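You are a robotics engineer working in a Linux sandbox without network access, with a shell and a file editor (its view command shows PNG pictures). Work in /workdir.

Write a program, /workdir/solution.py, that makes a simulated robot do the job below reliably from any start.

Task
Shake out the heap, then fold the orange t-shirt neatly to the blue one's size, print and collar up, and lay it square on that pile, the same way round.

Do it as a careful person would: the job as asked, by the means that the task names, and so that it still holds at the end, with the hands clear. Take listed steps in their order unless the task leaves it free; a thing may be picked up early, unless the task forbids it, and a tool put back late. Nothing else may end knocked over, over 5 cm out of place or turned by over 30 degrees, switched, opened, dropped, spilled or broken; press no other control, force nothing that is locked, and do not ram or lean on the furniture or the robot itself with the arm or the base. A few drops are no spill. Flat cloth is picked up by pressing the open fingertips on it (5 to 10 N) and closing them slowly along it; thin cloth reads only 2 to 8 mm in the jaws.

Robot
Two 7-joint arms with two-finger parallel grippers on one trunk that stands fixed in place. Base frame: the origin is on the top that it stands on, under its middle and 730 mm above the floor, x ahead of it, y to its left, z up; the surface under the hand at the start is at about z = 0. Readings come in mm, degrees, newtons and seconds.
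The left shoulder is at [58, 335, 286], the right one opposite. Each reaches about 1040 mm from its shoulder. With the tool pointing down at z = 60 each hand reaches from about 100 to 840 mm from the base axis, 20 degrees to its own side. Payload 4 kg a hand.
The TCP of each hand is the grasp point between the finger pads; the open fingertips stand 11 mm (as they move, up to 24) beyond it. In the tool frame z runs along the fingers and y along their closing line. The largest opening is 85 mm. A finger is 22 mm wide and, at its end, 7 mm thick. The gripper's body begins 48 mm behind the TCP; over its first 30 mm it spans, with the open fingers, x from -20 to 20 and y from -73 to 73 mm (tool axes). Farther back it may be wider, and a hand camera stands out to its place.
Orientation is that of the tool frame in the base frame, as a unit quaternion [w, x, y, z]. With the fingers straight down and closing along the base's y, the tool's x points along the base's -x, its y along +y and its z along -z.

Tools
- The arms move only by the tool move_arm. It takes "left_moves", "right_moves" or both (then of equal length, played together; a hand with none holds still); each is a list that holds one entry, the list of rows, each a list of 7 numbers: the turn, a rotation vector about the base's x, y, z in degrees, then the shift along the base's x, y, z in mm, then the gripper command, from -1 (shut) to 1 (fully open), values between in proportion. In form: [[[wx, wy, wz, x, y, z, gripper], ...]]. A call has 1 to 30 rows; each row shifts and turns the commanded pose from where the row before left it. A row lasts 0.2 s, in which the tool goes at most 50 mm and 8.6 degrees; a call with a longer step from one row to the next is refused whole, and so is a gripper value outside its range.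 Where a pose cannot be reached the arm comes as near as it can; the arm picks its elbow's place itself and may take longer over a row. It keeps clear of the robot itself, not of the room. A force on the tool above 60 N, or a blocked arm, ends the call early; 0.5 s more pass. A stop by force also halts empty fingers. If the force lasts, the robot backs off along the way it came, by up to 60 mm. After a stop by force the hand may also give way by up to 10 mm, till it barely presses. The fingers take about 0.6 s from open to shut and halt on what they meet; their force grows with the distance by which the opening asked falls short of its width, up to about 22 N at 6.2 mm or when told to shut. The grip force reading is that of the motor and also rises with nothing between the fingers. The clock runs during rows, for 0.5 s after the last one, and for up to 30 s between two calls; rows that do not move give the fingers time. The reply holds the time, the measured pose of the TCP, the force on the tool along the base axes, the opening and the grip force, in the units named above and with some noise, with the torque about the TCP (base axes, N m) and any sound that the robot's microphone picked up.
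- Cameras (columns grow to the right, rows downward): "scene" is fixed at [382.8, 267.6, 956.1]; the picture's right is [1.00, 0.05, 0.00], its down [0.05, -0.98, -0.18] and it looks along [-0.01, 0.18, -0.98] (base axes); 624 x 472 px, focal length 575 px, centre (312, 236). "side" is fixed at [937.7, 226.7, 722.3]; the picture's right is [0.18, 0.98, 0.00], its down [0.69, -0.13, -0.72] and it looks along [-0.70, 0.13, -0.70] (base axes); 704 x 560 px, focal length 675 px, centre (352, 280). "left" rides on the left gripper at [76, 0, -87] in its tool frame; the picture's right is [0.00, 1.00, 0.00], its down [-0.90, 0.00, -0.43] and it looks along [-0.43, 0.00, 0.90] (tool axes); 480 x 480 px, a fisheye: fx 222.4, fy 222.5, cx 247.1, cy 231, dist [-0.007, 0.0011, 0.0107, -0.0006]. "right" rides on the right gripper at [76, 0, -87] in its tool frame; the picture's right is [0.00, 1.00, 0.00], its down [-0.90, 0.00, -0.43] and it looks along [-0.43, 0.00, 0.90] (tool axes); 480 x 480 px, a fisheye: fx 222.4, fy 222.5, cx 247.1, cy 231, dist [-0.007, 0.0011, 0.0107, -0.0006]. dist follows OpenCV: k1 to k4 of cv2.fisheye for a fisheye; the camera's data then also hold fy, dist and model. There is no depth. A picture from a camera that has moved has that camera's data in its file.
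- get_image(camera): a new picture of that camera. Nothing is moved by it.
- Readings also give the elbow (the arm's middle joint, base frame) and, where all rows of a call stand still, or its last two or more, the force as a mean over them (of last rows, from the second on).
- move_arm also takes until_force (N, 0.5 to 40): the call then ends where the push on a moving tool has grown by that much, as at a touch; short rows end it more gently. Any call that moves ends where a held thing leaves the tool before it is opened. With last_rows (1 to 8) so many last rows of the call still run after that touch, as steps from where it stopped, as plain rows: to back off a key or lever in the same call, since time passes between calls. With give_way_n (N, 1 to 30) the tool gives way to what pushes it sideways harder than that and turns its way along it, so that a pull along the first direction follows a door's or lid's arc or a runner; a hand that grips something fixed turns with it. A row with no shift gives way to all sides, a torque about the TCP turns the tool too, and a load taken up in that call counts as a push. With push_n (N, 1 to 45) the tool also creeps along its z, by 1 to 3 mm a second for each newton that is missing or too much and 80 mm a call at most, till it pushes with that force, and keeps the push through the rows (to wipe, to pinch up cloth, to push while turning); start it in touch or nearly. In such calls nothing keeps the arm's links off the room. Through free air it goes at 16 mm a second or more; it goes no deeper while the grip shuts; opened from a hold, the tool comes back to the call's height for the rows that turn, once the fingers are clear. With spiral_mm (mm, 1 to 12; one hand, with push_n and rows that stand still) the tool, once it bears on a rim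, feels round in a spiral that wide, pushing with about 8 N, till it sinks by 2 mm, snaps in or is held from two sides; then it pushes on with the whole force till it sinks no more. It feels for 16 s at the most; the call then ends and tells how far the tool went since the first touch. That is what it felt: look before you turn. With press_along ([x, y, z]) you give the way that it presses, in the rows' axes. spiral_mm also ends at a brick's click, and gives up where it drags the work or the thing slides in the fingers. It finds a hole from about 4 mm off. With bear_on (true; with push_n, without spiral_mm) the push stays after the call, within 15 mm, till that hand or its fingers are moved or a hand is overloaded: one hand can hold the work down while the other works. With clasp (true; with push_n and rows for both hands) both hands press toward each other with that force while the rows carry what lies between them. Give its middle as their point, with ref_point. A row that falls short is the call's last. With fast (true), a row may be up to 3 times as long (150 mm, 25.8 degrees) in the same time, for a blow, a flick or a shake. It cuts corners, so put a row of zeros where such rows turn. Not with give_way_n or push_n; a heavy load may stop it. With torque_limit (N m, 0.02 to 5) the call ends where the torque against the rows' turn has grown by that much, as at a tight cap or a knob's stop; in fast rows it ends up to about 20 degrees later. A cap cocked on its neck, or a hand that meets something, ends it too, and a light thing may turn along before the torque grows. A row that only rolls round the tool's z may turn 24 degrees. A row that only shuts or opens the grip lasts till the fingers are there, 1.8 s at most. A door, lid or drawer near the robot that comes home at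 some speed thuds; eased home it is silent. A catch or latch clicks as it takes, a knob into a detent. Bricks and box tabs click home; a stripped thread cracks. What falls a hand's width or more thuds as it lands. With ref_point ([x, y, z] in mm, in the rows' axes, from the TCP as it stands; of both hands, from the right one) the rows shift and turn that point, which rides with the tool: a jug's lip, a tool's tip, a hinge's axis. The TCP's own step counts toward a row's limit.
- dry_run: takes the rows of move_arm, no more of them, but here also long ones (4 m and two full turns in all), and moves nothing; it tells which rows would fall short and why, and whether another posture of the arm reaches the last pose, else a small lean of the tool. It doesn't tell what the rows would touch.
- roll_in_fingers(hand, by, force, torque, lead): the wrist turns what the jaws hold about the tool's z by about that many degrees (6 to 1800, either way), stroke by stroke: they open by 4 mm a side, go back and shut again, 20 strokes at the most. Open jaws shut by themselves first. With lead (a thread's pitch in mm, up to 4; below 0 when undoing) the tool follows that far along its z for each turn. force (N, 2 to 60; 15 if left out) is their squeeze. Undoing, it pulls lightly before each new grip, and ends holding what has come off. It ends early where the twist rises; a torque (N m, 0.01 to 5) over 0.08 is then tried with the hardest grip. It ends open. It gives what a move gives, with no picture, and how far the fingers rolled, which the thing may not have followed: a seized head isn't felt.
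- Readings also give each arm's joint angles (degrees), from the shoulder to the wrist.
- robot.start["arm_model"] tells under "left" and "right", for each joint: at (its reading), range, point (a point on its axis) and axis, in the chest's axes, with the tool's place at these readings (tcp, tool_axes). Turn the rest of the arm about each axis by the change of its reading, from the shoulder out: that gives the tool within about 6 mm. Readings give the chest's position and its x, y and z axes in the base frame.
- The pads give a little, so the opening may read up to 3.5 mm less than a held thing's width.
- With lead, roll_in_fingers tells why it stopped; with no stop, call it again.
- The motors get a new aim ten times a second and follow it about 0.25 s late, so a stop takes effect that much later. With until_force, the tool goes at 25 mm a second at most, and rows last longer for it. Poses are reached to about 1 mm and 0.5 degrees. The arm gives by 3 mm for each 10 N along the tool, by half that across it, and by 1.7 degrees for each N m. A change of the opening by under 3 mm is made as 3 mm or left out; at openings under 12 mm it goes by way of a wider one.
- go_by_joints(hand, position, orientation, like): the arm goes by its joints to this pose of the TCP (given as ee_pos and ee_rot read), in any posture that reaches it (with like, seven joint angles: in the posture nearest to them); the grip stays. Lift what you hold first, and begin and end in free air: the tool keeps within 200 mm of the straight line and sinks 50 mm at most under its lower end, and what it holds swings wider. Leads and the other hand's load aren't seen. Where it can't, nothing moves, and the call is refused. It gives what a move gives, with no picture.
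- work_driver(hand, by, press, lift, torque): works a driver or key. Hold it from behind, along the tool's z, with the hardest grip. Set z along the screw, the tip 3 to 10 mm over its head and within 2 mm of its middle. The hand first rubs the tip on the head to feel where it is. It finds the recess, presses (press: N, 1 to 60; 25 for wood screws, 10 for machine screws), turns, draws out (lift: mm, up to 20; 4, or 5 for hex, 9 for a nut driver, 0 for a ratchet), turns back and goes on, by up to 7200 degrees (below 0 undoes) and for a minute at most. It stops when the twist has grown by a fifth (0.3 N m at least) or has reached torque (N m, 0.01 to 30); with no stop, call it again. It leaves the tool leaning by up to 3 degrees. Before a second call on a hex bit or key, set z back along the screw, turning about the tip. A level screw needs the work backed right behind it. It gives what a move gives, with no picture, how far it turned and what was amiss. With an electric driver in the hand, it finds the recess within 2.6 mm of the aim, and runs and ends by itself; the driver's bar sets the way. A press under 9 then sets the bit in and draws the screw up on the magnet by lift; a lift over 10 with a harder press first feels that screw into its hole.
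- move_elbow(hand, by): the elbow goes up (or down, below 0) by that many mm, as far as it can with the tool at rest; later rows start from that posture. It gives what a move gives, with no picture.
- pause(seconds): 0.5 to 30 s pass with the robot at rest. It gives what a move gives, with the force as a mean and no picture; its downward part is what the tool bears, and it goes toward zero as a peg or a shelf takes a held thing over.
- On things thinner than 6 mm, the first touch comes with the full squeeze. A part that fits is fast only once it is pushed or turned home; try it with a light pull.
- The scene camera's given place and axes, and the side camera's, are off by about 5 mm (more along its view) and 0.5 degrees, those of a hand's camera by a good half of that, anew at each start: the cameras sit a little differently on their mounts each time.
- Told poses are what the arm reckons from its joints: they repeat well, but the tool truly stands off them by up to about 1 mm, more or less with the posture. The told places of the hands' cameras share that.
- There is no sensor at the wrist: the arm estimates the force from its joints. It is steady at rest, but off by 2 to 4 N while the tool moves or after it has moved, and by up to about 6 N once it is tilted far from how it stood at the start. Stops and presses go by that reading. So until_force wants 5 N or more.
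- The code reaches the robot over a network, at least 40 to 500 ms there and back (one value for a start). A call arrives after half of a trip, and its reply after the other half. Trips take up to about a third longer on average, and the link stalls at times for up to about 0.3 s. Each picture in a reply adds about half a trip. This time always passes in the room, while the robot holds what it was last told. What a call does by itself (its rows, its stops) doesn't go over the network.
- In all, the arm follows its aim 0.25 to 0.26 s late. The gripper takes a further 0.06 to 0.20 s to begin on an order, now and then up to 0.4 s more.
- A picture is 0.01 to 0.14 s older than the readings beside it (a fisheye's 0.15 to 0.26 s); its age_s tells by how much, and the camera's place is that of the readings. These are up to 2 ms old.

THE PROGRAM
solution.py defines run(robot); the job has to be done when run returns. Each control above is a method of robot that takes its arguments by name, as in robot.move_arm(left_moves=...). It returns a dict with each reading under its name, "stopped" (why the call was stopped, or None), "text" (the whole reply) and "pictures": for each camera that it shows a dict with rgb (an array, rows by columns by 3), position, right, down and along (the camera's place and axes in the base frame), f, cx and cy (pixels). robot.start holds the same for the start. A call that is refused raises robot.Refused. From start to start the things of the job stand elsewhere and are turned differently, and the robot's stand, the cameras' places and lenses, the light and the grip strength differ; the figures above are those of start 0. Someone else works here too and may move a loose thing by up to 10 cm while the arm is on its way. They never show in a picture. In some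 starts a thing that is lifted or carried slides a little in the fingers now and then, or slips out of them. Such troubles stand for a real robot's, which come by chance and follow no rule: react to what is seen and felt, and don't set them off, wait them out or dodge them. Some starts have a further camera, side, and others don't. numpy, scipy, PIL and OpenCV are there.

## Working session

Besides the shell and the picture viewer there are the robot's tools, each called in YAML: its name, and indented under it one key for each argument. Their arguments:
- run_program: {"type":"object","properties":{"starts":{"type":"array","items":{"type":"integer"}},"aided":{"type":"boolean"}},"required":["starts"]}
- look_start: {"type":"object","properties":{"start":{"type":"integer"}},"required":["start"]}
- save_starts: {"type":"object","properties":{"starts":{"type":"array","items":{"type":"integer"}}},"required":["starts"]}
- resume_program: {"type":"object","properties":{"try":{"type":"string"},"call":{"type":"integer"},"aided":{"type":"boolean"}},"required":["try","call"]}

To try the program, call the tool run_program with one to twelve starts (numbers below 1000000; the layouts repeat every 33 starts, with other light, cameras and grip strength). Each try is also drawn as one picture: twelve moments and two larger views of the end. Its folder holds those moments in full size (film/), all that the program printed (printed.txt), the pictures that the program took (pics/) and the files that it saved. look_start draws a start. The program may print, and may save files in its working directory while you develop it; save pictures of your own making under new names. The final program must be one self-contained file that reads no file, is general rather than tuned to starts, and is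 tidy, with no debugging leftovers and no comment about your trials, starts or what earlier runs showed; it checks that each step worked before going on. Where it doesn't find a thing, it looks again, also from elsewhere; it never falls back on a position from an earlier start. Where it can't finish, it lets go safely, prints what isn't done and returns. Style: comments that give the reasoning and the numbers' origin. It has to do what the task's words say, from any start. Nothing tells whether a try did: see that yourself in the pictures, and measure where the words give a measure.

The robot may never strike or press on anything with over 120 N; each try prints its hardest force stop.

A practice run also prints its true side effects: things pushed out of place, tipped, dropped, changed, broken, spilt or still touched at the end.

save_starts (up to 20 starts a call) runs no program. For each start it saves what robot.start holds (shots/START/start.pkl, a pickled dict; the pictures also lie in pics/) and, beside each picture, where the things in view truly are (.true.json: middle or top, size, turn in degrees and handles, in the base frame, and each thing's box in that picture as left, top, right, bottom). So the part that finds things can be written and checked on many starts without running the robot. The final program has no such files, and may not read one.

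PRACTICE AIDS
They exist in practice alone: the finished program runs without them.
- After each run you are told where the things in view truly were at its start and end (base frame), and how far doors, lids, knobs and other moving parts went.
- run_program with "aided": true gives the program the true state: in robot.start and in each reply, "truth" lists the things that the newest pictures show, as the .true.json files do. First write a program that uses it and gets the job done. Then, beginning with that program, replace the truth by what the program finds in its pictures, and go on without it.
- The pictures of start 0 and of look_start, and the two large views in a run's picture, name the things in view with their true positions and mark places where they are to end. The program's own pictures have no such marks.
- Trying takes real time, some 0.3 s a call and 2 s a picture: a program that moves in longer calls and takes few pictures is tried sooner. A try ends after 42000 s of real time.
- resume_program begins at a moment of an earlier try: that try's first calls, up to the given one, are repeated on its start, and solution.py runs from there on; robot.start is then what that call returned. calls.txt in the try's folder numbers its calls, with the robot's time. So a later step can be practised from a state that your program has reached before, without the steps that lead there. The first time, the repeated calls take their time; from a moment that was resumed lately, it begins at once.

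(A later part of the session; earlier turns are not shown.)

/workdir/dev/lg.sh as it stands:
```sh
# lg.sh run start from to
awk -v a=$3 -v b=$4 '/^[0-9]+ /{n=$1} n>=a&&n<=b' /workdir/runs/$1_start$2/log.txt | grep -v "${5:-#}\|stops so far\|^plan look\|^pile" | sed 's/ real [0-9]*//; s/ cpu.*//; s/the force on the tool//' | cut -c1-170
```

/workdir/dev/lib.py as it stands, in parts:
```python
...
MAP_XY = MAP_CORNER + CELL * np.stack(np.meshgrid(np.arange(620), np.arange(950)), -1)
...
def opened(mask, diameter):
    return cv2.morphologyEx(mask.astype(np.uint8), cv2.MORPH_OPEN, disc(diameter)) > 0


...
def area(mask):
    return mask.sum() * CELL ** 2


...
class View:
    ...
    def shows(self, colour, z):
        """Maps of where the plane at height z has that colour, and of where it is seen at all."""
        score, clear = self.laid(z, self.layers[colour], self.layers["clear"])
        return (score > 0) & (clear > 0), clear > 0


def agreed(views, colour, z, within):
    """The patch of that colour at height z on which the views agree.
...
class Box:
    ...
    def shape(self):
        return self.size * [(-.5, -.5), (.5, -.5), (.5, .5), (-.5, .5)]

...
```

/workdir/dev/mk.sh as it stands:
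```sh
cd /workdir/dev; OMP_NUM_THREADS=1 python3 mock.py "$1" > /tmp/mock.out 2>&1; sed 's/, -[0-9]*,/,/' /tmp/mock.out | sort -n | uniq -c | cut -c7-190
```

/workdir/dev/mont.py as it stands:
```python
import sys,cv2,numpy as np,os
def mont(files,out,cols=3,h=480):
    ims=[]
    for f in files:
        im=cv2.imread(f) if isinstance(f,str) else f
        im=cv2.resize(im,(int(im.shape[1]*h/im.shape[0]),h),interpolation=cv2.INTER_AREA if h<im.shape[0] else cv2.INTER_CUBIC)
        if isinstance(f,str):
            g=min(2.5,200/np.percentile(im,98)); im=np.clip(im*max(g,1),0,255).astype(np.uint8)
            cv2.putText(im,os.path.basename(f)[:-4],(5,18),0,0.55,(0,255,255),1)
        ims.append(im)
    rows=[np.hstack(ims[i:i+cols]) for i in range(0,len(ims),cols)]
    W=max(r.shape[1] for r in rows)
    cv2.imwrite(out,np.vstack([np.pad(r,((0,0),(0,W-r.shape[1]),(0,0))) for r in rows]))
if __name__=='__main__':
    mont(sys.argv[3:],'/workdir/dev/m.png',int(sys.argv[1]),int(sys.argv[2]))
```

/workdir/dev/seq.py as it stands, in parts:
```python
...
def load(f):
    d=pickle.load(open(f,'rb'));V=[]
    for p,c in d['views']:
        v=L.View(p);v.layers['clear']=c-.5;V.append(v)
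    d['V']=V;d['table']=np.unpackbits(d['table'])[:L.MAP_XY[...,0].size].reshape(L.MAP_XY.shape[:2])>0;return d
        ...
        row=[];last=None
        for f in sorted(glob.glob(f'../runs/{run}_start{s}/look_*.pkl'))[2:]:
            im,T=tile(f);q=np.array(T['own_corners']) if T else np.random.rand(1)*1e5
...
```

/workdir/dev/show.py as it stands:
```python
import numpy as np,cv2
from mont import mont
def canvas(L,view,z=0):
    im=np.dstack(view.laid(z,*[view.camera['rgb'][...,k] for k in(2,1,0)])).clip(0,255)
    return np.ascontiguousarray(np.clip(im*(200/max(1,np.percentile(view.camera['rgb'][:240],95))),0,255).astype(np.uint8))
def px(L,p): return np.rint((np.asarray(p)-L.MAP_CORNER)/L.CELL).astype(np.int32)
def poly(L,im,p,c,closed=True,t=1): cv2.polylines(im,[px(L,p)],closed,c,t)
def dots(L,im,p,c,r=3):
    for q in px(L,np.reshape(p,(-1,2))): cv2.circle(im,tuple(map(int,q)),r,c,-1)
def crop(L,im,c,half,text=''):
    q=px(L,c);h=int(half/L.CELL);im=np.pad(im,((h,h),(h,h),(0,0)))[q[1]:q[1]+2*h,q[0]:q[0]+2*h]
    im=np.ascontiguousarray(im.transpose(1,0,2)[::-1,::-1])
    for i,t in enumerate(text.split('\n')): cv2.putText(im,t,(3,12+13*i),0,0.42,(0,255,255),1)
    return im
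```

View /workdir/dev/m.png

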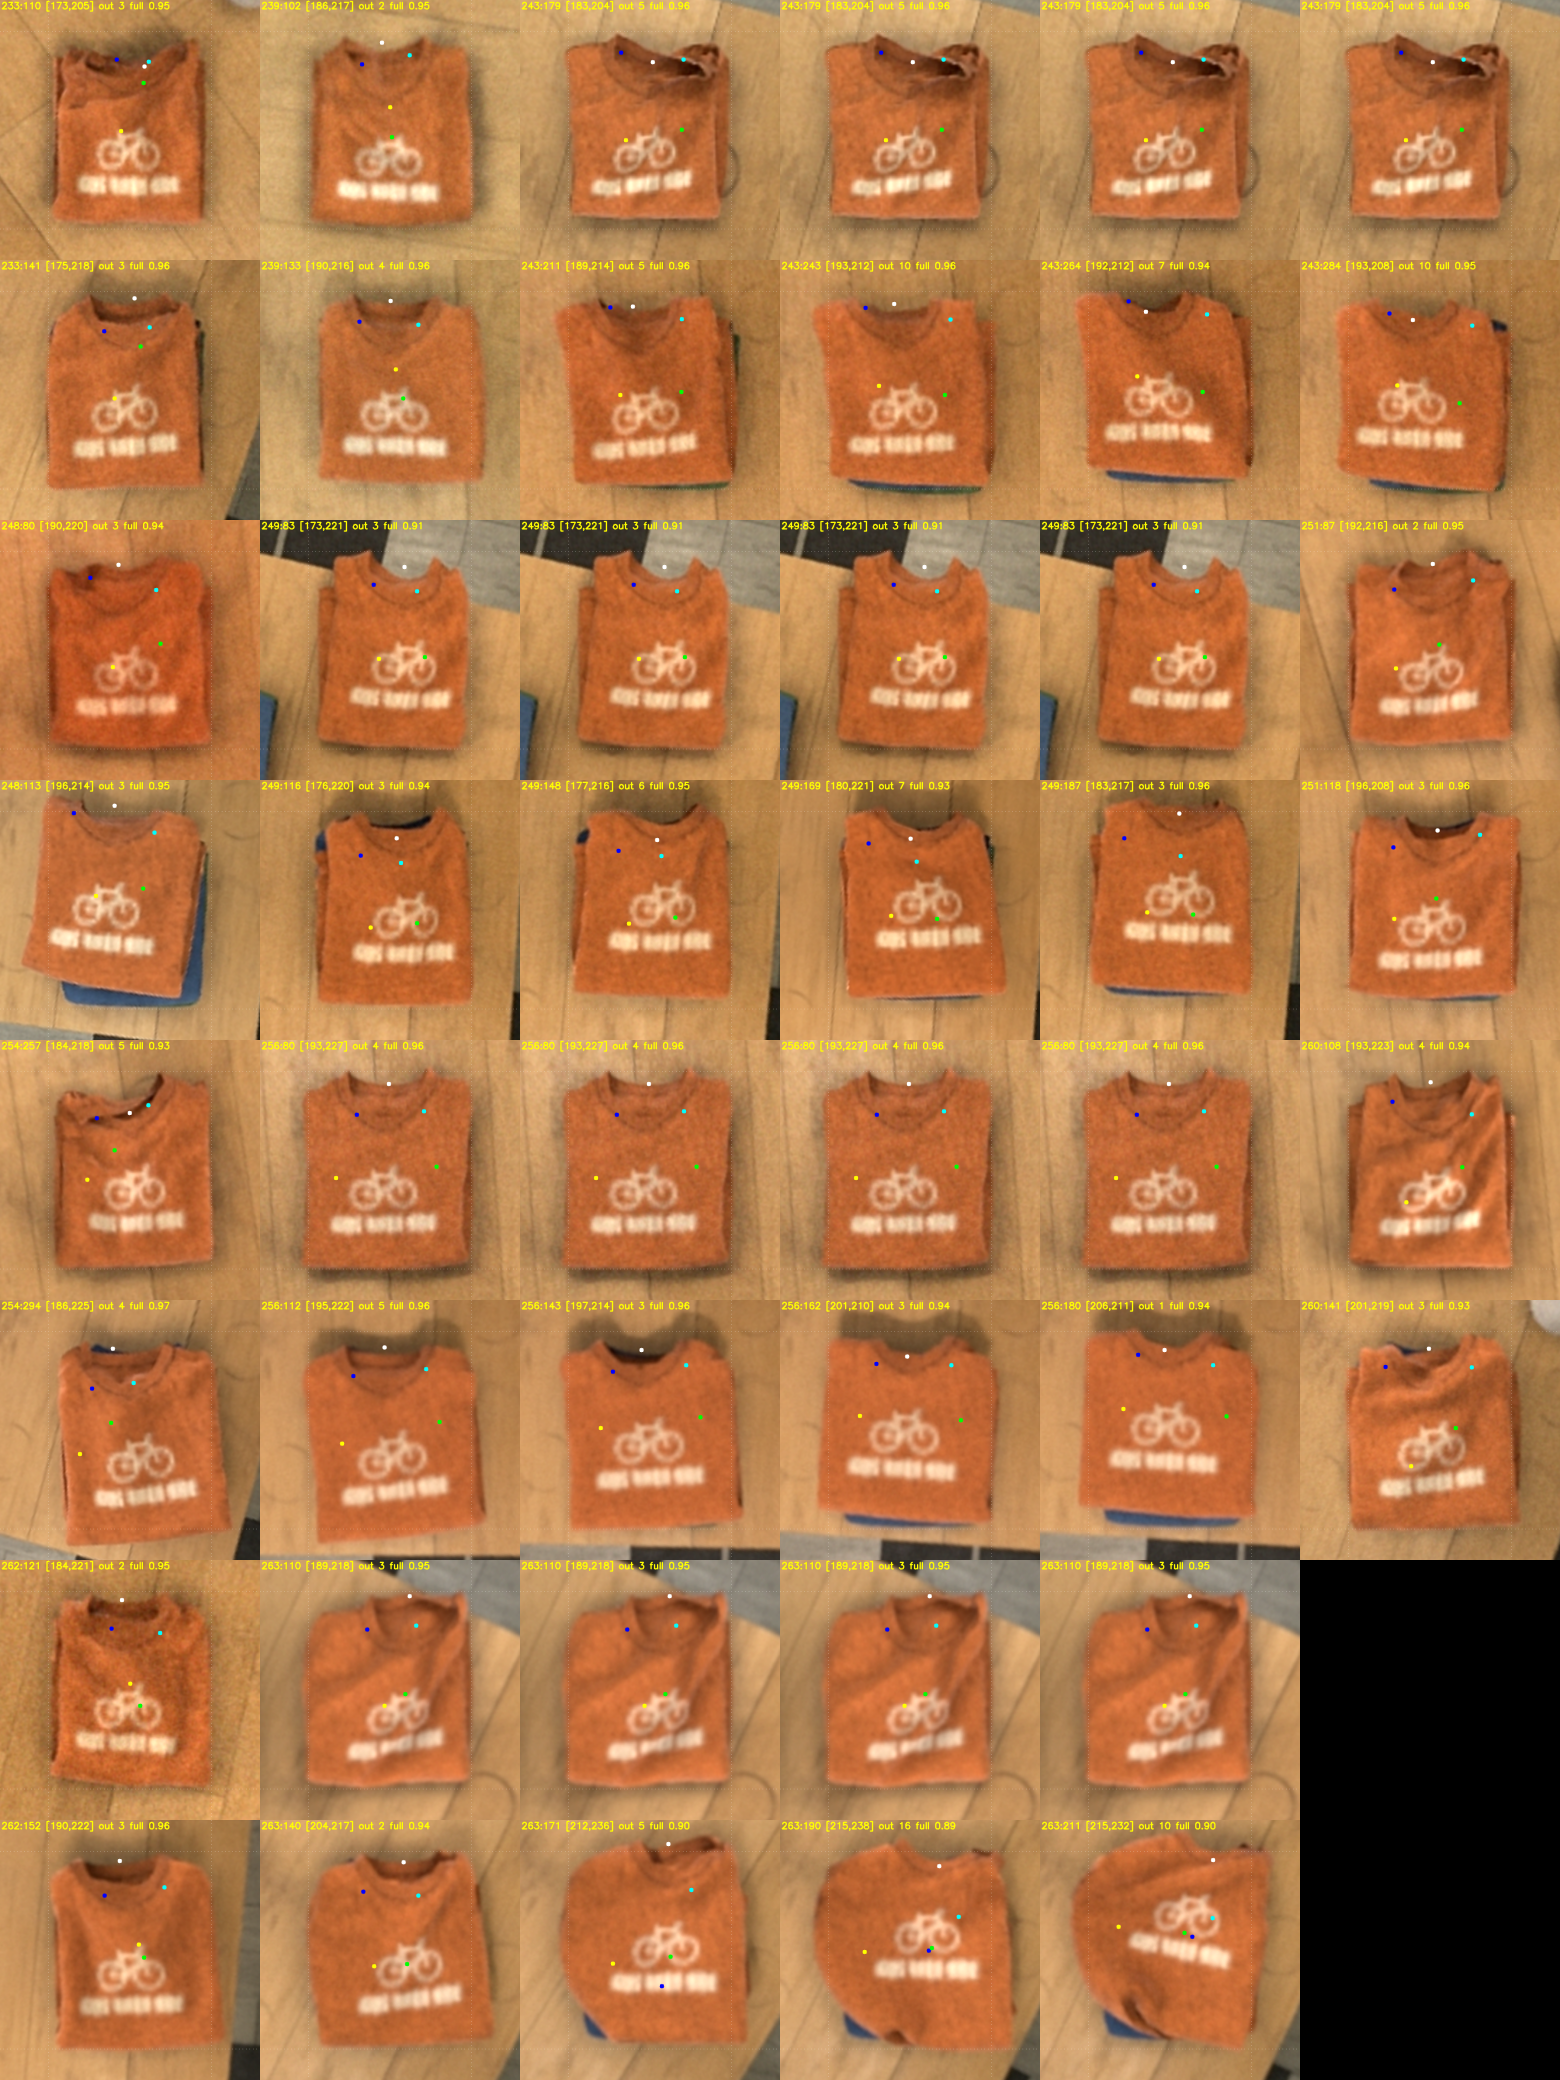

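```bash
cd /workdir; sh dev/lg.sh 014 271 122 142 "#q"; echo; sh dev/lg.sh 014 285 95 135 "#q" | head -70
```

```text
123 finish.let_go [5] t 360.5 | [257,230] z415.1 F[0,-1,0] w45.2 | [232,23] z395.7 F[-2,-2,-2] w44.9 
    #T [[270,200,56],[279,221,56],[333,175,51],[349,117,57]] [246,202,43] {'top_z': 82.0, 'lies_open': 0.26}
124 find_orange.look [2] t 361.8 | [257,230] z402.3 F[0,-1,1] w45.2 | [339,32] z397.9 F[-3,0,-1] w44.9 
    #T [[270,200,56],[279,221,56],[333,175,51],[349,117,57]] [246,202,43] {'top_z': 82.0, 'lies_open': 0.26}
125 settle.go_by_joints right[41,16,0,73,0,87,8] t 363.5 | [258,230] z402.3 F[0,-1,1] w45.2 | [337,32] z399.1 F[-1,0,0] w44.9 
    #T [[270,200,56],[279,221,56],[333,175,51],[349,117,57]] [246,202,43] {'top_z': 82.0, 'lies_open': 0.26}
cloth 127 overlap 0.277 flat False up True [218,156] 35 hems 0
plan lift_off_pile [0,2] 0/0
128 pinch.touch_down [11] t 367.6 | [281,174] z113.9 F[0,-1,0] w45.2 | [400,-490] z384.3 F[-2,0,0] w44.9 
    #T [[270,200,56],[279,221,56],[333,175,51],[349,117,57]] [246,202,43] {'top_z': 82.0, 'lies_open': 0.26}
129 pinch.touch_down [10] t 370.6 | [281,174] z72.4 F[2,-1,4] w44.9 | [400,-490] z384.1 F[-1,0,0] w44.9 stopped in row 10 (left hand):  changed by as much as was asked; t
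    #T [[269,197,48],[277,221,48],[332,175,50],[347,117,57]] [244,202,43] {'top_z': 75.0, 'lies_open': 0.25}
130 lift_off_pile.pinch [6] t 372.3 | [289,191] z75.6 F[-3,-7,8] w8.3 | [400,-490] z384.2 F[-1,0,0] w44.9 
    #T [[271,203,49],[280,226,48],[334,181,50],[345,127,60]] [251,211,54] {'top_z': 81.0, 'lies_open': 0.24}
131 lift_off_pile.carry [7] t 374.3 | [289,194] z383.0 F[0,-1,0] w8.0 | [400,-490] z384.2 F[-2,0,0] w44.9 
    #T [[271,207,356],[253,165,99],[328,185,336],[319,128,329]] [250,216,353] {'top_z': 382.0, 'lies_open': 0.13}
plan trail_plan [0,43] 0/1
132 lift_off_pile.let_go [29] t 382.0 | [584,287] z43.3 F[0,0,3] w7.7 | [400,-490] z383.9 F[0,0,1] w44.9 
    #T [[565,297,17],[470,72,13],[613,261,6],[642,228,38]] [542,311,24] {'top_z': 48.0, 'lies_open': 0.26}
133 lift_off_pile.let_go [8] t 384.9 | [584,287] z182.0 F[0,-2,0] w44.9 | [400,-490] z396.2 F[-1,0,-1] w44.9 
    #T [[713,209,-726],[729,267,-724],[689,228,-724],[600,79,-725]] [594,195,-725] {'top_z': -662.0, 'lies_open': 0.25}
134 find_orange.look [8] t 388.3 | [508,294] z400.3 F[0,-2,0] w44.9 | [530,113] z392.9 F[-2,1,0] w44.9 
    #T [[713,209,-726],[729,268,-723],[689,228,-724],[600,79,-725]] [594,196,-725] {'top_z': -662.0, 'lies_open': 0.25}
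137 find_orange.look [6] t 392.6 | [326,56] z401.9 F[0,-2,-1] w44.9 | [262,-152] z386.4 F[-2,-1,0] w44.9 
    #T [[713,209,-726],[729,268,-723],[689,228,-724],[600,79,-725]] [594,196,-725] {'top_z': -662.0, 'lies_open': 0.25}
140 find_orange.look [6] t 397.3 | [324,385] z401.5 F[1,-1,0] w44.9 | [417,228] z397.3 F[-2,-1,-1] w44.9 
    #T [[713,209,-726],[729,268,-723],[689,228,-724],[600,79,-725]] [594,196,-725] {'top_z': -662.0, 'lies_open': 0.25}

96 finish.let_go [5] t 270.1 | [497,236] z415.2 F[1,-1,2] w45.2 | [512,50] z405.8 F[-2,-1,0] w45.6 
    #T [[510,197,61],[509,245,50],[576,274,51],[585,142,53]] [479,233,43] {'top_z': 82.0, 'lies_open': 0.25}
97 find_orange.look [2] t 271.4 | [497,236] z403.3 F[0,0,1] w45.2 | [512,50] z394.1 F[0,-1,1] w45.2 
    #T [[510,197,61],[509,245,50],[576,274,51],[585,142,53]] [479,233,43] {'top_z': 82.0, 'lies_open': 0.25}
cloth 99 overlap 0.266 flat False up True [691,302] -178 hems 0
plan trail_out [0,0,2] 0/-26
100 pinch.touch_down [11] t 276.6 | [680,158] z71.3 F[1,-1,1] w45.6 | [401,-491] z385.3 F[-1,-3,0] w45.6 
    #T [[510,197,61],[509,245,50],[576,274,51],[585,142,53]] [479,233,43] {'top_z': 83.0, 'lies_open': 0.25}
101 pinch.touch_down [10] t 278.2 | [681,158] z69.3 F[-1,0,4] w45.6 | [401,-491] z385.3 F[-1,-3,0] w45.6 stopped in row 5 (left hand):  changed by as much as was asked; t
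    #T [[511,197,61],[509,245,50],[576,274,51],[585,142,53]] [479,233,43] {'top_z': 83.0, 'lies_open': 0.25}
102 pinch.touch_down [10] t 279.7 | [682,158] z69.5 F[2,0,5] w45.6 | [401,-491] z385.3 F[-1,-3,0] w45.6 stopped in row 4 (left hand):  changed by as much as was asked; th
    #T [[512,196,61],[510,244,50],[578,273,51],[586,141,53]] [480,232,43] {'top_z': 82.0, 'lies_open': 0.25}
SETBACK the fingers came down on something else than the shirt
103 finish.let_go [7] t 281.8 | [680,159] z182.7 F[0,-2,-1] w45.2 | [401,-491] z397.0 F[-1,-2,-2] w45.6 
    #T [[512,196,61],[510,244,50],[577,273,51],[586,141,53]] [480,232,43] {'top_z': 82.0, 'lies_open': 0.25}
104 find_orange.look [8] t 284.3 | [505,246] z401.7 F[0,-1,2] w45.2 | [519,63] z392.7 F[-2,-2,0] w45.6 
    #T [[512,196,61],[510,244,50],[577,273,51],[586,141,53]] [480,232,43] {'top_z': 82.0, 'lies_open': 0.25}
cloth 106 overlap 0.272 flat False up True [620,139] 90 hems 0
plan trail_out [0,0,5] 0/-27
107 pinch.touch_down [11] t 289.1 | [674,314] z69.7 F[-1,0,2] w45.6 | [399,-490] z384.6 F[0,0,0] w45.2 
    #T [[512,196,61],[510,244,50],[578,273,51],[586,141,53]] [480,232,43] {'top_z': 82.0, 'lies_open': 0.25}
108 pinch.touch_down [10] t 290.5 | [675,314] z69.6 F[0,0,4] w45.6 | [399,-490] z384.7 F[0,0,0] w45.6 stopped in row 4 (left hand):  changed by as much as was asked; the 
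    #T [[512,196,61],[510,244,50],[578,273,51],[586,141,53]] [480,232,43] {'top_z': 82.0, 'lies_open': 0.26}
109 pinch.touch_down [10] t 292.0 | [675,314] z69.6 F[0,-1,5] w45.6 | [399,-490] z384.7 F[0,0,0] w45.6 stopped in row 4 (left hand):  changed by as much as was asked; the
    #T [[512,196,61],[511,244,50],[578,273,51],[586,141,53]] [480,232,43] {'top_z': 82.0, 'lies_open': 0.25}
SETBACK the fingers came down on something else than the shirt
110 finish.let_go [7] t 294.1 | [673,314] z182.4 F[-1,-1,-1] w45.2 | [399,-490] z396.6 F[0,-2,0] w45.6 
    #T [[512,196,61],[511,244,50],[578,273,51],[586,141,53]] [480,232,43] {'top_z': 82.0, 'lies_open': 0.25}
111 find_orange.look [8] t 297.3 | [508,242] z400.6 F[0,-2,0] w45.2 | [524,59] z393.1 F[-3,-2,1] w45.6 
    #T [[512,196,61],[511,244,50],[578,273,51],[586,141,53]] [480,232,43] {'top_z': 82.0, 'lies_open': 0.25}
cloth 113 overlap 0.273 flat False up True [706,267] 170 hems 0
plan trail_out [0,0,5] 0/-20
114 pinch.touch_down [11] t 302.2 | [676,311] z70.6 F[0,0,3] w45.6 | [400,-490] z384.4 F[0,-3,1] w45.6 
    #T [[512,196,61],[511,244,50],[578,273,51],[586,141,53]] [480,232,43] {'top_z': 82.0, 'lies_open': 0.26}
115 pinch.touch_down [10] t 303.6 | [676,312] z70.1 F[-1,1,6] w45.6 | [400,-490] z384.4 F[0,-3,1] w45.6 stopped in row 4 (left hand):  changed by as much as was asked; th
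    #T [[512,196,61],[511,245,50],[578,273,51],[586,141,53]] [480,232,43] {'top_z': 82.0, 'lies_open': 0.26}
116 pinch.touch_down [10] t 305.1 | [676,312] z69.9 F[-2,-1,7] w45.6 | [400,-490] z384.4 F[0,-3,1] w45.6 stopped in row 4 (left hand):  changed by as much as was asked; t
    #T [[512,197,61],[511,245,50],[578,273,51],[587,141,53]] [480,232,43] {'top_z': 82.0, 'lies_open': 0.26}
SETBACK the fingers came down on something else than the shirt
117 finish.let_go [7] t 307.2 | [675,311] z182.4 F[2,-2,1] w45.2 | [400,-490] z396.8 F[-1,-2,0] w45.6 
    #T [[512,196,61],[511,245,50],[578,273,51],[586,141,53]] [480,232,43] {'top_z': 82.0, 'lies_open': 0.25}
118 find_orange.look [8] t 309.9 | [508,243] z400.2 F[0,-1,0] w45.2 | [523,60] z392.6 F[0,-3,1] w45.6 
    #T [[512,196,61],[511,245,50],[578,273,51],[586,141,53]] [480,232,43] {'top_z': 82.0, 'lies_open': 0.25}
cloth 120 overlap 0.272 flat False up True [703,227] 163 hems 0
plan trail_out [0,0,2] 0/-17
121 pinch.touch_down [11] t 314.7 | [680,157] z69.2 F[-1,-2,4] w45.6 | [399,-490] z384.7 F[1,-1,1] w45.6 
    #T [[512,196,61],[511,244,50],[578,273,51],[587,141,53]] [480,232,43] {'top_z': 82.0, 'lies_open': 0.26}
122 pinch.touch_down [10] t 316.2 | [681,156] z69.1 F[0,1,5] w45.6 | [399,-490] z384.7 F[1,-1,1] w45.6 stopped in row 4 (left hand):  changed by as much as was asked; the
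    #T [[512,196,61],[511,244,50],[578,273,51],[587,141,53]] [480,232,43] {'top_z': 82.0, 'lies_open': 0.26}
123 pinch.touch_down [10] t 317.7 | [681,156] z69.6 F[0,0,5] w45.6 | [399,-490] z384.7 F[1,-1,1] w45.6 stopped in row 4 (left hand):  changed by as much as was asked; the
    #T [[513,196,61],[511,244,50],[578,273,51],[587,141,53]] [480,232,43] {'top_z': 82.0, 'lies_open': 0.26}
124 pinch.touch_down [2] t 318.8 | [681,156] z68.0 F[0,0,13] w46.2 | [399,-490] z384.8 F[1,-1,1] w45.6 
    #T [[513,196,61],[511,244,50],[578,273,51],[587,141,52]] [480,232,43] {'top_z': 82.0, 'lies_open': 0.26}
SETBACK the fingers came down on something else than the shirt
125 finish.let_go [7] t 320.8 | [680,157] z181.9 F[0,0,0] w45.2 | [399,-490] z396.8 F[-1,-1,1] w45.6 
    #T [[512,196,61],[511,244,50],[578,273,51],[587,141,53]] [480,232,43] {'top_z': 82.0, 'lies_open': 0.25}
126 find_orange.look [8] t 323.7 | [508,245] z400.7 F[2,0,1] w45.2 | [524,60] z393.4 F[1,1,3] w45.6 
    #T [[512,196,61],[511,244,50],[578,273,51],[587,141,53]] [480,232,43] {'top_z': 82.0, 'lies_open': 0.25}
cloth 128 overlap 0.272 flat False up True [543,316] -88 hems 0
plan trail_out [0,0,5] 0/-15
129 pinch.touch_down [11] t 328.3 | [677,312] z69.8 F[0,-2,2] w45.6 | [400,-490] z384.1 F[-2,0,-1] w45.6 
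    #T [[513,196,61],[511,244,50],[578,273,51],[587,141,53]] [480,232,43] {'top_z': 82.0, 'lies_open': 0.26}
130 pinch.touch_down [10] t 329.8 | [678,313] z69.7 F[-1,2,4] w45.6 | [400,-490] z384.1 F[-2,0,-1] w45.6 stopped in row 4 (left hand):  changed by as much as was asked; t
    #T [[513,197,61],[512,245,50],[579,274,51],[588,141,53]] [480,232,43] {'top_z': 82.0, 'lies_open': 0.26}
131 pinch.touch_down [10] t 331.3 | [678,312] z69.5 F[0,2,4] w45.6 | [400,-490] z384.1 F[-2,0,-1] w45.6 stopped in row 4 (left hand):  changed by as much as was asked; th
    #T [[513,197,61],[512,245,50],[579,274,51],[588,141,53]] [480,233,43] {'top_z': 82.0, 'lies_open': 0.26}
132 pinch.touch_down [2] t 332.4 | [678,312] z67.9 F[-1,1,12] w46.2 | [400,-490] z384.1 F[-2,0,-1] w45.6 
    #T [[513,197,61],[512,245,50],[579,274,51],[588,142,53]] [480,233,43] {'top_z': 82.0, 'lies_open': 0.26}
SETBACK the fingers came down on something else than the shirt
133 finish.let_go [7] t 335.2 | [676,313] z181.8 F[0,-2,1] w45.2 | [400,-490] z395.9 F[1,0,-1] w45.6 
```

View /workdir/runs/014_start271/film.png

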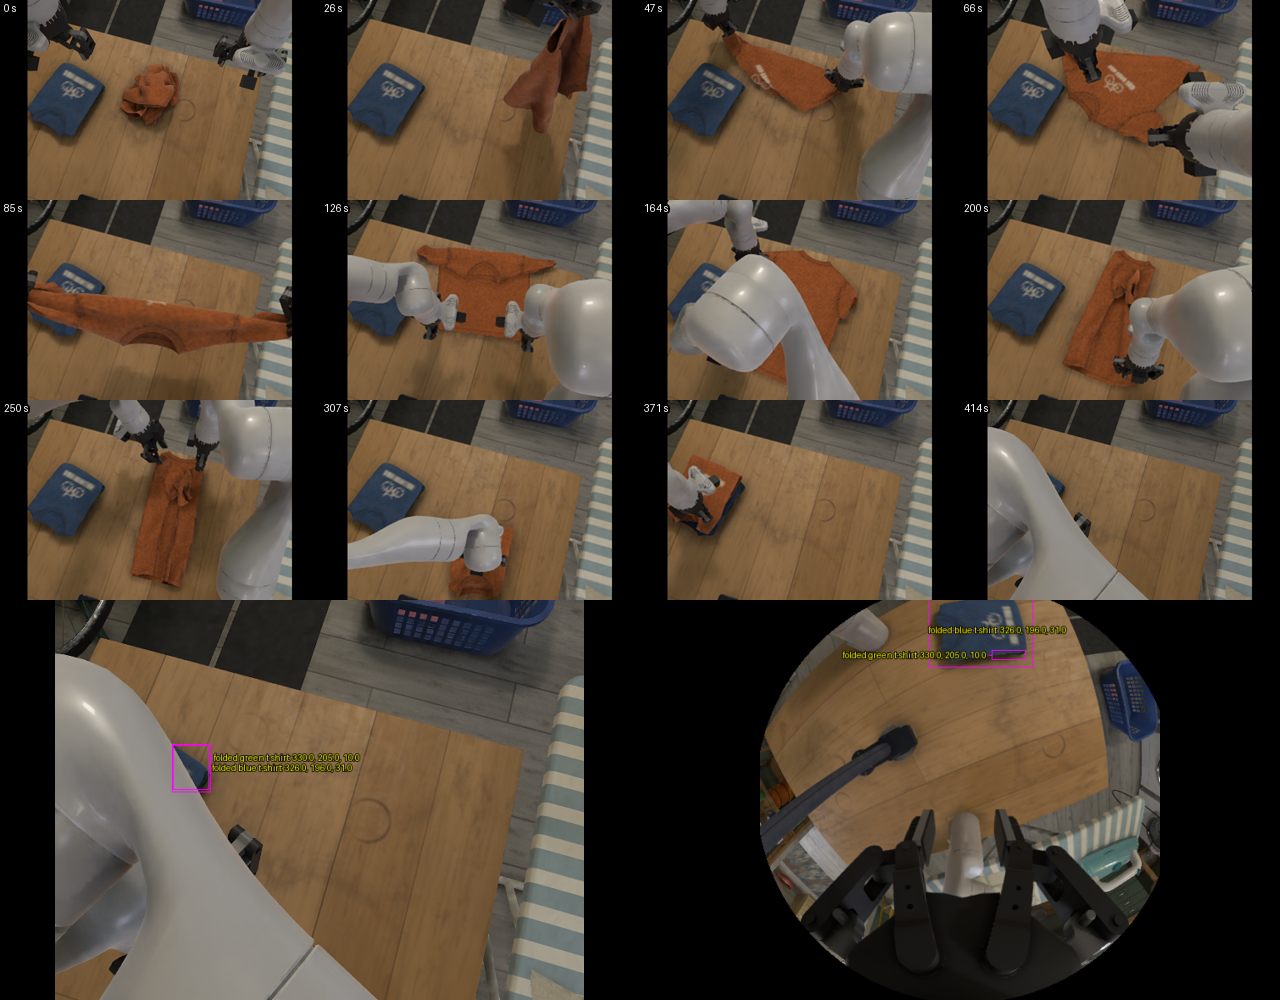

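```bash
cd /workdir/dev; OMP_NUM_THREADS=1 python - <<'E'
from seq import *
import glob
def replay(run,s,upto):
    blue=np.zeros(L.MAP_XY.shape[:2],bool);o=[]
    for f in sorted(glob.glob(f'../runs/{run}_start{s}/look_*.pkl')):
        n=int(f[-7:-4])
        if n>upto: break
        D=load(f);bare=False
        for v in D['V']: bare=bare|v.shows('wood',0)[0]
        b=L.agreed(D['V'],'blue',36,D['table']);blue=L.opened(D['table']&(b|blue&~bare),40);o.append((n,int(L.area(blue)/100)))
    print(s,o);return D,bare
D,bare=replay('014',285,99)
ims=[]
for v in D['V']:
    im=canvas(L,v,0);im[v.shows('wood',0)[0]]//=2;ims.append(crop(L,im,(569,221),250,'w'))
mont(ims,'m.png',2,500)
E
cd ..; sh dev/lg.sh 014 274 1 400 "#" | grep -E "^plan|^cloth|SETBACK|!|room|why|stopped" | cut -c1-200 | head -60
```

```text
285 [(2, 356), (5, 355), (8, 358), (16, 365), (28, 366), (39, 370), (47, 369), (55, 365), (63, 368), (72, 373), (75, 354), (81, 365), (84, 354), (95, 160), (99, 157)]
cloth 10 overlap 0.189 flat False up False [345,-472] 132 hems 0
plan trail_out [1,0,0] 1/-25
12 pinch.touch_down [10] t 22.3 | [400,490] z384.3 F[-1,-1,-1] w45.3 | [282,-464] z27.9 F[-1,-1,3] w45.6 stopped in row 10 (right hand):  changed by as much as was asked;
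plan trail_plan [0,14] 0/1
cloth 18 overlap 0.365 flat False up False [84,-356] 56 hems 0
plan spread [0] 0/0
plan spread [0,33] 4/41
cloth 30 overlap 0.667 flat False up True [395,325] -105 hems 0
plan spread [0,0,0] 0/0
plan spread [0,1] 8/38
36 lay_out.stretch [15] t 95.2 | [6,148] z438.4 F[3,-2,0] w3.3 | [294,-172] z439.8 F[-4,2,-2] w3.6 stopped in row 8 (right hand):  changed by as much as was asked; the co
cloth 45 overlap 0.605 flat False up False [156,-1] 40 hems 3
plan lay_by_hem [2,23] 9/170
cloth 57 overlap 0.852 flat False up False [83,-40] 10 hems 1
room: strain 26 cramped 0 key 59
   why Lfixed 5@0.0 arms 18@1.7
plan make_room [1,4] 3/69
61 make_room.slide [11] t 187.0 | [345,32] z144.1 F[1,0,-2] w85.2 | [239,-162] z144.3 F[-2,-1,-1] w85.2 
cloth 65 overlap 0.838 flat False up False [147,-248] 56 hems 1
room: strain 49 cramped 0 key 100
   why Rfixed 36@2.0 arms 30@-0.7
plan make_room [1,55] 2/5
68 make_room.slide [11] t 210.5 | [273,54] z144.4 F[1,-2,-1] w85.2 | [166,-139] z144.0 F[-2,-3,-2] w85.2 
cloth 72 overlap 0.907 flat False up False [130,-258] 66 hems 1
SETBACK the arms have no room for the next step
plan lay_by_hem - NO35
plan trail_out [1,0,0] 0/-30
plan trail_plan [0,57] 0/1
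cloth 80 overlap 0.372 flat False up False [270,-5] -111 hems 0
plan spread [0] 1/1
plan spread [0,6] 4/44
85 lay_out.stretch [10] t 276.1 | [296,244] z439.9 F[-1,-5,-2] w3.6 | [15,-175] z439.7 F[0,2,-3] w3.3 stopped in row 10 (right hand):  changed by as much as was asked; th
cloth 92 overlap 0.576 flat False up True [426,-337] 107 hems 0
plan spread [0,0,0] 1/1
plan spread [0,80] 7/32
97 lay_out.stretch [13] t 310.3 | [255,228] z439.2 F[-2,-5,-1] w2.1 | [22,-229] z438.9 F[-1,1,-1] w2.7 stopped in row 13 (left hand):  changed by as much as was asked; th
    ! right hand out of reach, approached as far as the arm can: row 7 (row 7: the arm would meet the robot's body; short by 12.0 mm and 0.0 degrees)
SETBACK a move ended early (out of reach)
cloth 106 overlap 0.392 flat False up True [221,178] -82 hems 0
plan trail_out [1,0,0] 1/-31
plan trail_plan [0,12] 1/1
cloth 114 overlap 0.365 flat False up False [130,-85] -52 hems 0
plan spread [0] 0/0
plan spread [0,83] 9/37
    ! right hand out of reach, approached as far as the arm can: row 8 (row 8: the arm would meet the robot's body; short by 33.0 mm and 3.0 degrees)
SETBACK a move ended early (out of reach)
cloth 124 overlap 0.348 flat False up False [135,-95] 27 hems 0
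plan trail_out [1,2,0] 0/-30
plan trail_plan [0,12] 0/0
cloth 132 overlap 0.318 flat False up False [160,-26] -81 hems 0
plan spread [0] 0/0
plan spread [0,22] 3/38
137 lay_out.stretch [11] t 420.3 | [14,151] z439.5 F[3,-3,-1] w3.6 | [304,-236] z438.5 F[-2,1,-4] w3.3 stopped in row 9 (right hand):  changed by as much as was asked; th
```

View /workdir/dev/m.png

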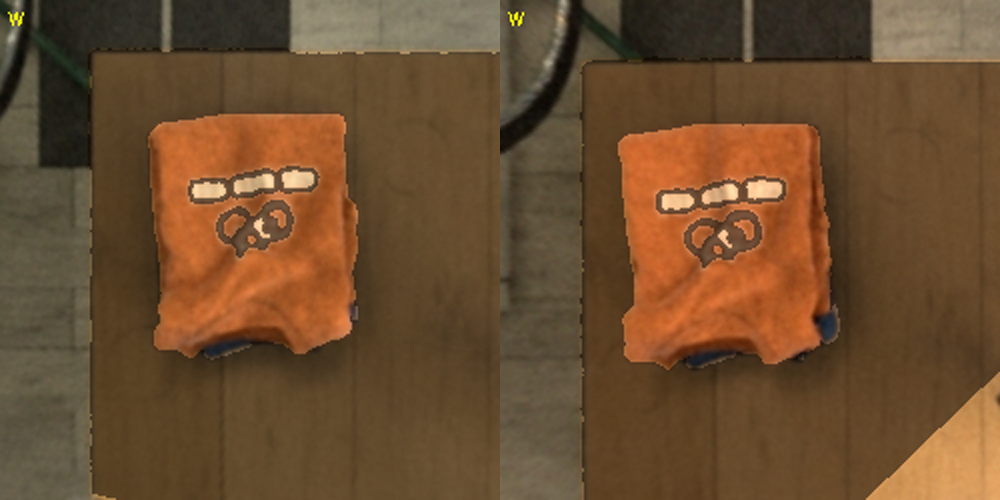

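View /workdir/runs/014_start274/film.png

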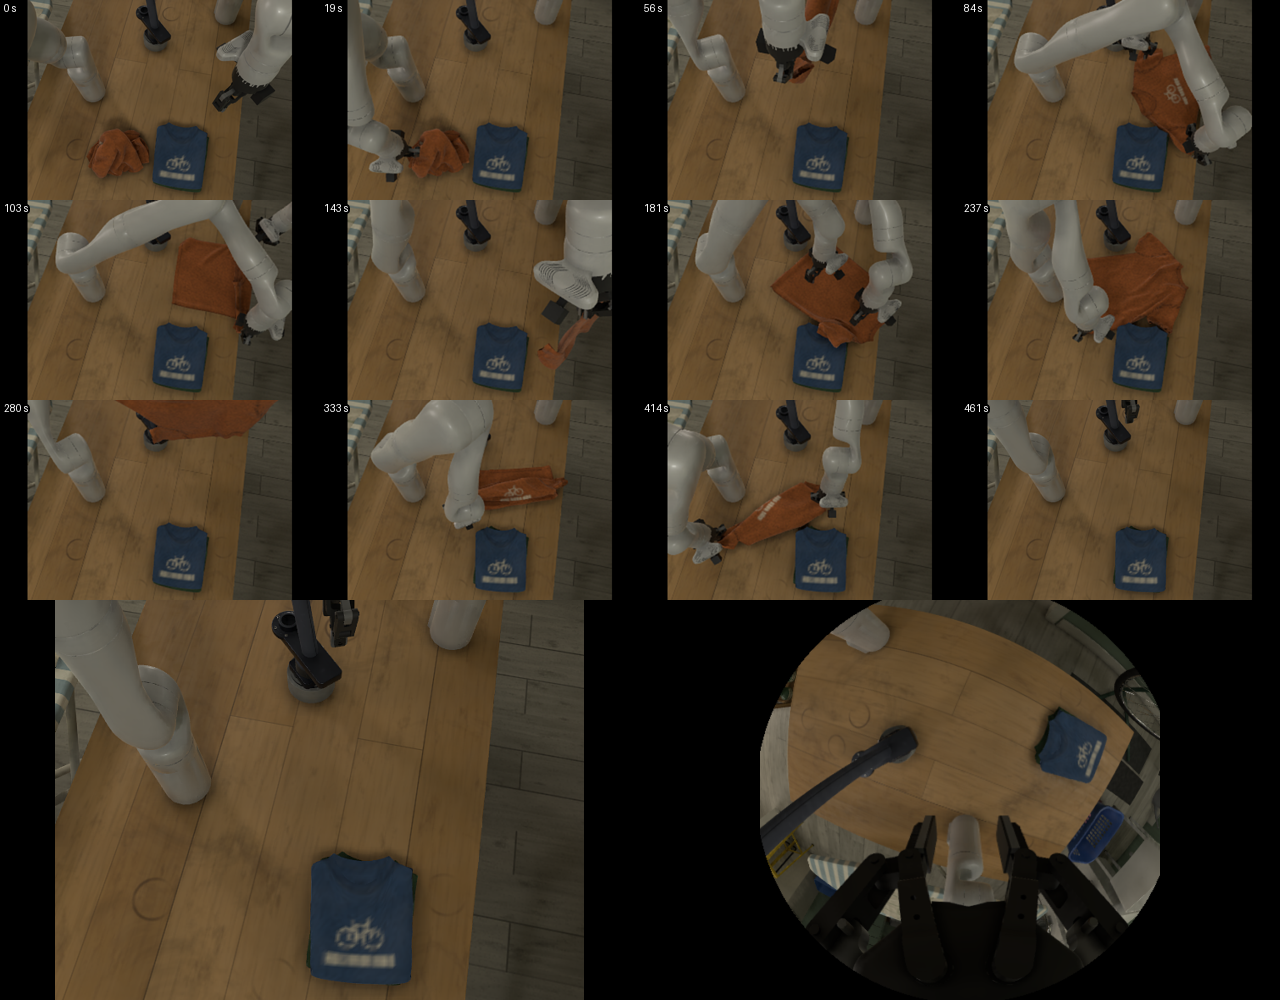

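```bash
cd /workdir; sh dev/lg.sh 014 274 137 146 "#q"; sh dev/lg.sh 014 288 1 120 "#" | grep -E "^plan|^cloth|SETBACK|!|room|why" | cut -c1-180 | head -50; sh dev/mk.sh "[]" 2>/dev/null >/dev/null; cd dev; python - <<'E'
import cv2
from mont import mont
mont([cv2.imread(f'/tmp/mock/000_start{n}/plan.png') for n in (0,4,10,13,24,28)],'m.png',3,450)
E
```

```text
137 lay_out.stretch [11] t 420.3 | [14,151] z439.5 F[3,-3,-1] w3.6 | [304,-236] z438.5 F[-2,1,-4] w3.3 stopped in row 9 (right hand):  changed by as much as was asked; th
    #T [[187,-1,236],[-7,155,393],[38,56,193],[296,-248,413]] [199,-112,250] {'top_z': 434.0, 'lies_open': 0.21}
138 lay_out.stretch [1] t 421.1 | [18,146] z439.3 F[3,-2,0] w3.6 | [302,-232] z438.4 F[-1,0,-3] w3.3 
    #T [[189,-1,231],[-4,151,393],[39,62,189],[293,-244,413]] [203,-113,243] {'top_z': 433.0, 'lies_open': 0.21}
139 shake.carry [6] t 423.6 | [17,146] z439.5 F[3,-2,0] w3.6 | [301,-232] z438.3 F[-4,0,-1] w3.3 
    #T [[192,2,231],[-4,152,393],[4,27,198],[293,-244,412]] [207,-113,242] {'top_z': 434.0, 'lies_open': 0.25}
140 lay_out.carry [19] t 428.2 | [267,330] z43.2 F[2,-3,1] w3.6 | [545,-47] z43.2 F[-1,-1,0] w3.3 
    #T [[283,82,1],[231,332,5],[135,127,9],[537,-59,18]] [332,-20,2] {'top_z': 38.0, 'lies_open': 0.57}
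141 lay_out.release [8] t 431.3 | [272,339] z134.1 F[0,0,-1] w44.7 | [556,-38] z133.7 F[-1,-1,-1] w45.6 
    #T [[325,143,-720],[463,98,-728],[304,301,-729],[338,177,-700]] [326,294,-695] {'top_z': -661.0, 'lies_open': 0.22}
142 find_orange.look [6] t 433.6 | [214,98] z402.3 F[1,-1,-1] w44.7 | [135,-102] z390.7 F[-2,-1,-2] w45.6 
    #T [[325,143,-720],[463,98,-728],[304,301,-729],[338,177,-700]] [326,294,-695] {'top_z': -661.0, 'lies_open': 0.22}
143 settle.go_by_joints right[91,-18,0,108,0,82,-15] t 435.4 | [214,98] z402.6 F[0,-1,-1] w44.7 | [134,-103] z391.8 F[-2,1,-3] w45.6 
    #T [[325,143,-720],[463,98,-728],[304,301,-729],[338,177,-700]] [326,294,-695] {'top_z': -661.0, 'lies_open': 0.22}
146 find_orange.look [4] t 438.8 | [327,56] z402.3 F[0,0,-1] w44.7 | [261,-153] z386.2 F[-3,1,-2] w45.6 
    #T [[325,143,-720],[463,98,-728],[304,301,-729],[338,177,-700]] [326,294,-695] {'top_z': -661.0, 'lies_open': 0.22}
cloth 10 overlap 0.190 flat False up True [219,-496] -13 hems 0
plan trail_out [1,0,4] 1/-28
plan trail_plan [0,23] 0/0
cloth 18 overlap 0.352 flat False up False [60,-426] 58 hems 0
plan spread [0] 0/0
plan spread [0,0] 10/36
    ! right hand out of reach, approached as far as the arm can: row 8 (row 8: the arm would meet the robot's body; short by 34.0 mm and 3.0 degrees)
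SETBACK a move ended early (out of reach)
cloth 27 overlap 0.232 flat False up False [42,-143] 37 hems 0
plan trail_out [1,4,0] 1/-30
plan trail_plan [0,23] 0/0
cloth 35 overlap 0.282 flat False up False [156,-159] -50 hems 0
plan spread [0] 0/0
plan spread [0,0] 10/36
    ! right hand out of reach, approached as far as the arm can: row 8 (row 8: the arm would meet the robot's body; short by 46.0 mm and 4.0 degrees)
SETBACK a move ended early (out of reach)
cloth 45 overlap 0.255 flat False up False [44,-156] 32 hems 0
plan trail_out [1,4,0] 3/-33
plan trail_plan [0,23] 1/1
cloth 53 overlap 0.291 flat False up False [349,-391] 134 hems 0
plan trail_out [1,0,0] 0/0
plan trail_plan [0,23] 0/0
cloth 62 overlap 0.387 flat False up False [63,-426] 50 hems 0
plan spread [0] 0/0
plan spread [0,12] 10/64
    ! right hand out of reach, approached as far as the arm can: row 8 (row 8: the arm would meet the robot's body; short by 45.0 mm and 4.0 degrees)
SETBACK a move ended early (out of reach)
cloth 71 overlap 0.295 flat False up False [86,-161] 42 hems 0
plan trail_out [1,0,0] 1/-34
plan trail_plan [0,23] 1/1
cloth 79 overlap 0.322 flat False up False [135,-64] -72 hems 0
plan spread [0] 0/0
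plan spread [0,5] 11/39
    ! right hand out of reach, approached as far as the arm can: row 8 (row 8: the arm would meet the robot's body; short by 57.0 mm and 5.0 degrees)
SETBACK a move ended early (out of reach)
cloth 89 overlap 0.257 flat False up False [69,-167] 40 hems 0
plan trail_out [1,2,0] 1/-34
plan trail_plan [0,23] 0/1
cloth 97 overlap 0.419 flat False up False [266,-85] -117 hems 0
plan spread [0] 0/0
plan spread [0,12] 10/64
    ! right hand out of reach, approached as far as the arm can: row 8 (row 8: the arm would meet the robot's body; short by 44.0 mm and 4.0 degrees)
SETBACK a move ended early (out of reach)
cloth 106 overlap 0.309 flat False up False [87,-174] 44 hems 0
plan trail_out [1,0,0] 1/-30
plan trail_plan [0,23] 1/1
cloth 114 overlap 0.382 flat False up False [108,-72] -69 hems 0
plan spread [0] 0/0
plan spread [0,20] 9/48
    ! right hand out of reach, approached as far as the arm can: row 8 (row 8: the arm would meet the robot's body; short by 34.0 mm and 3.0 degrees)
```

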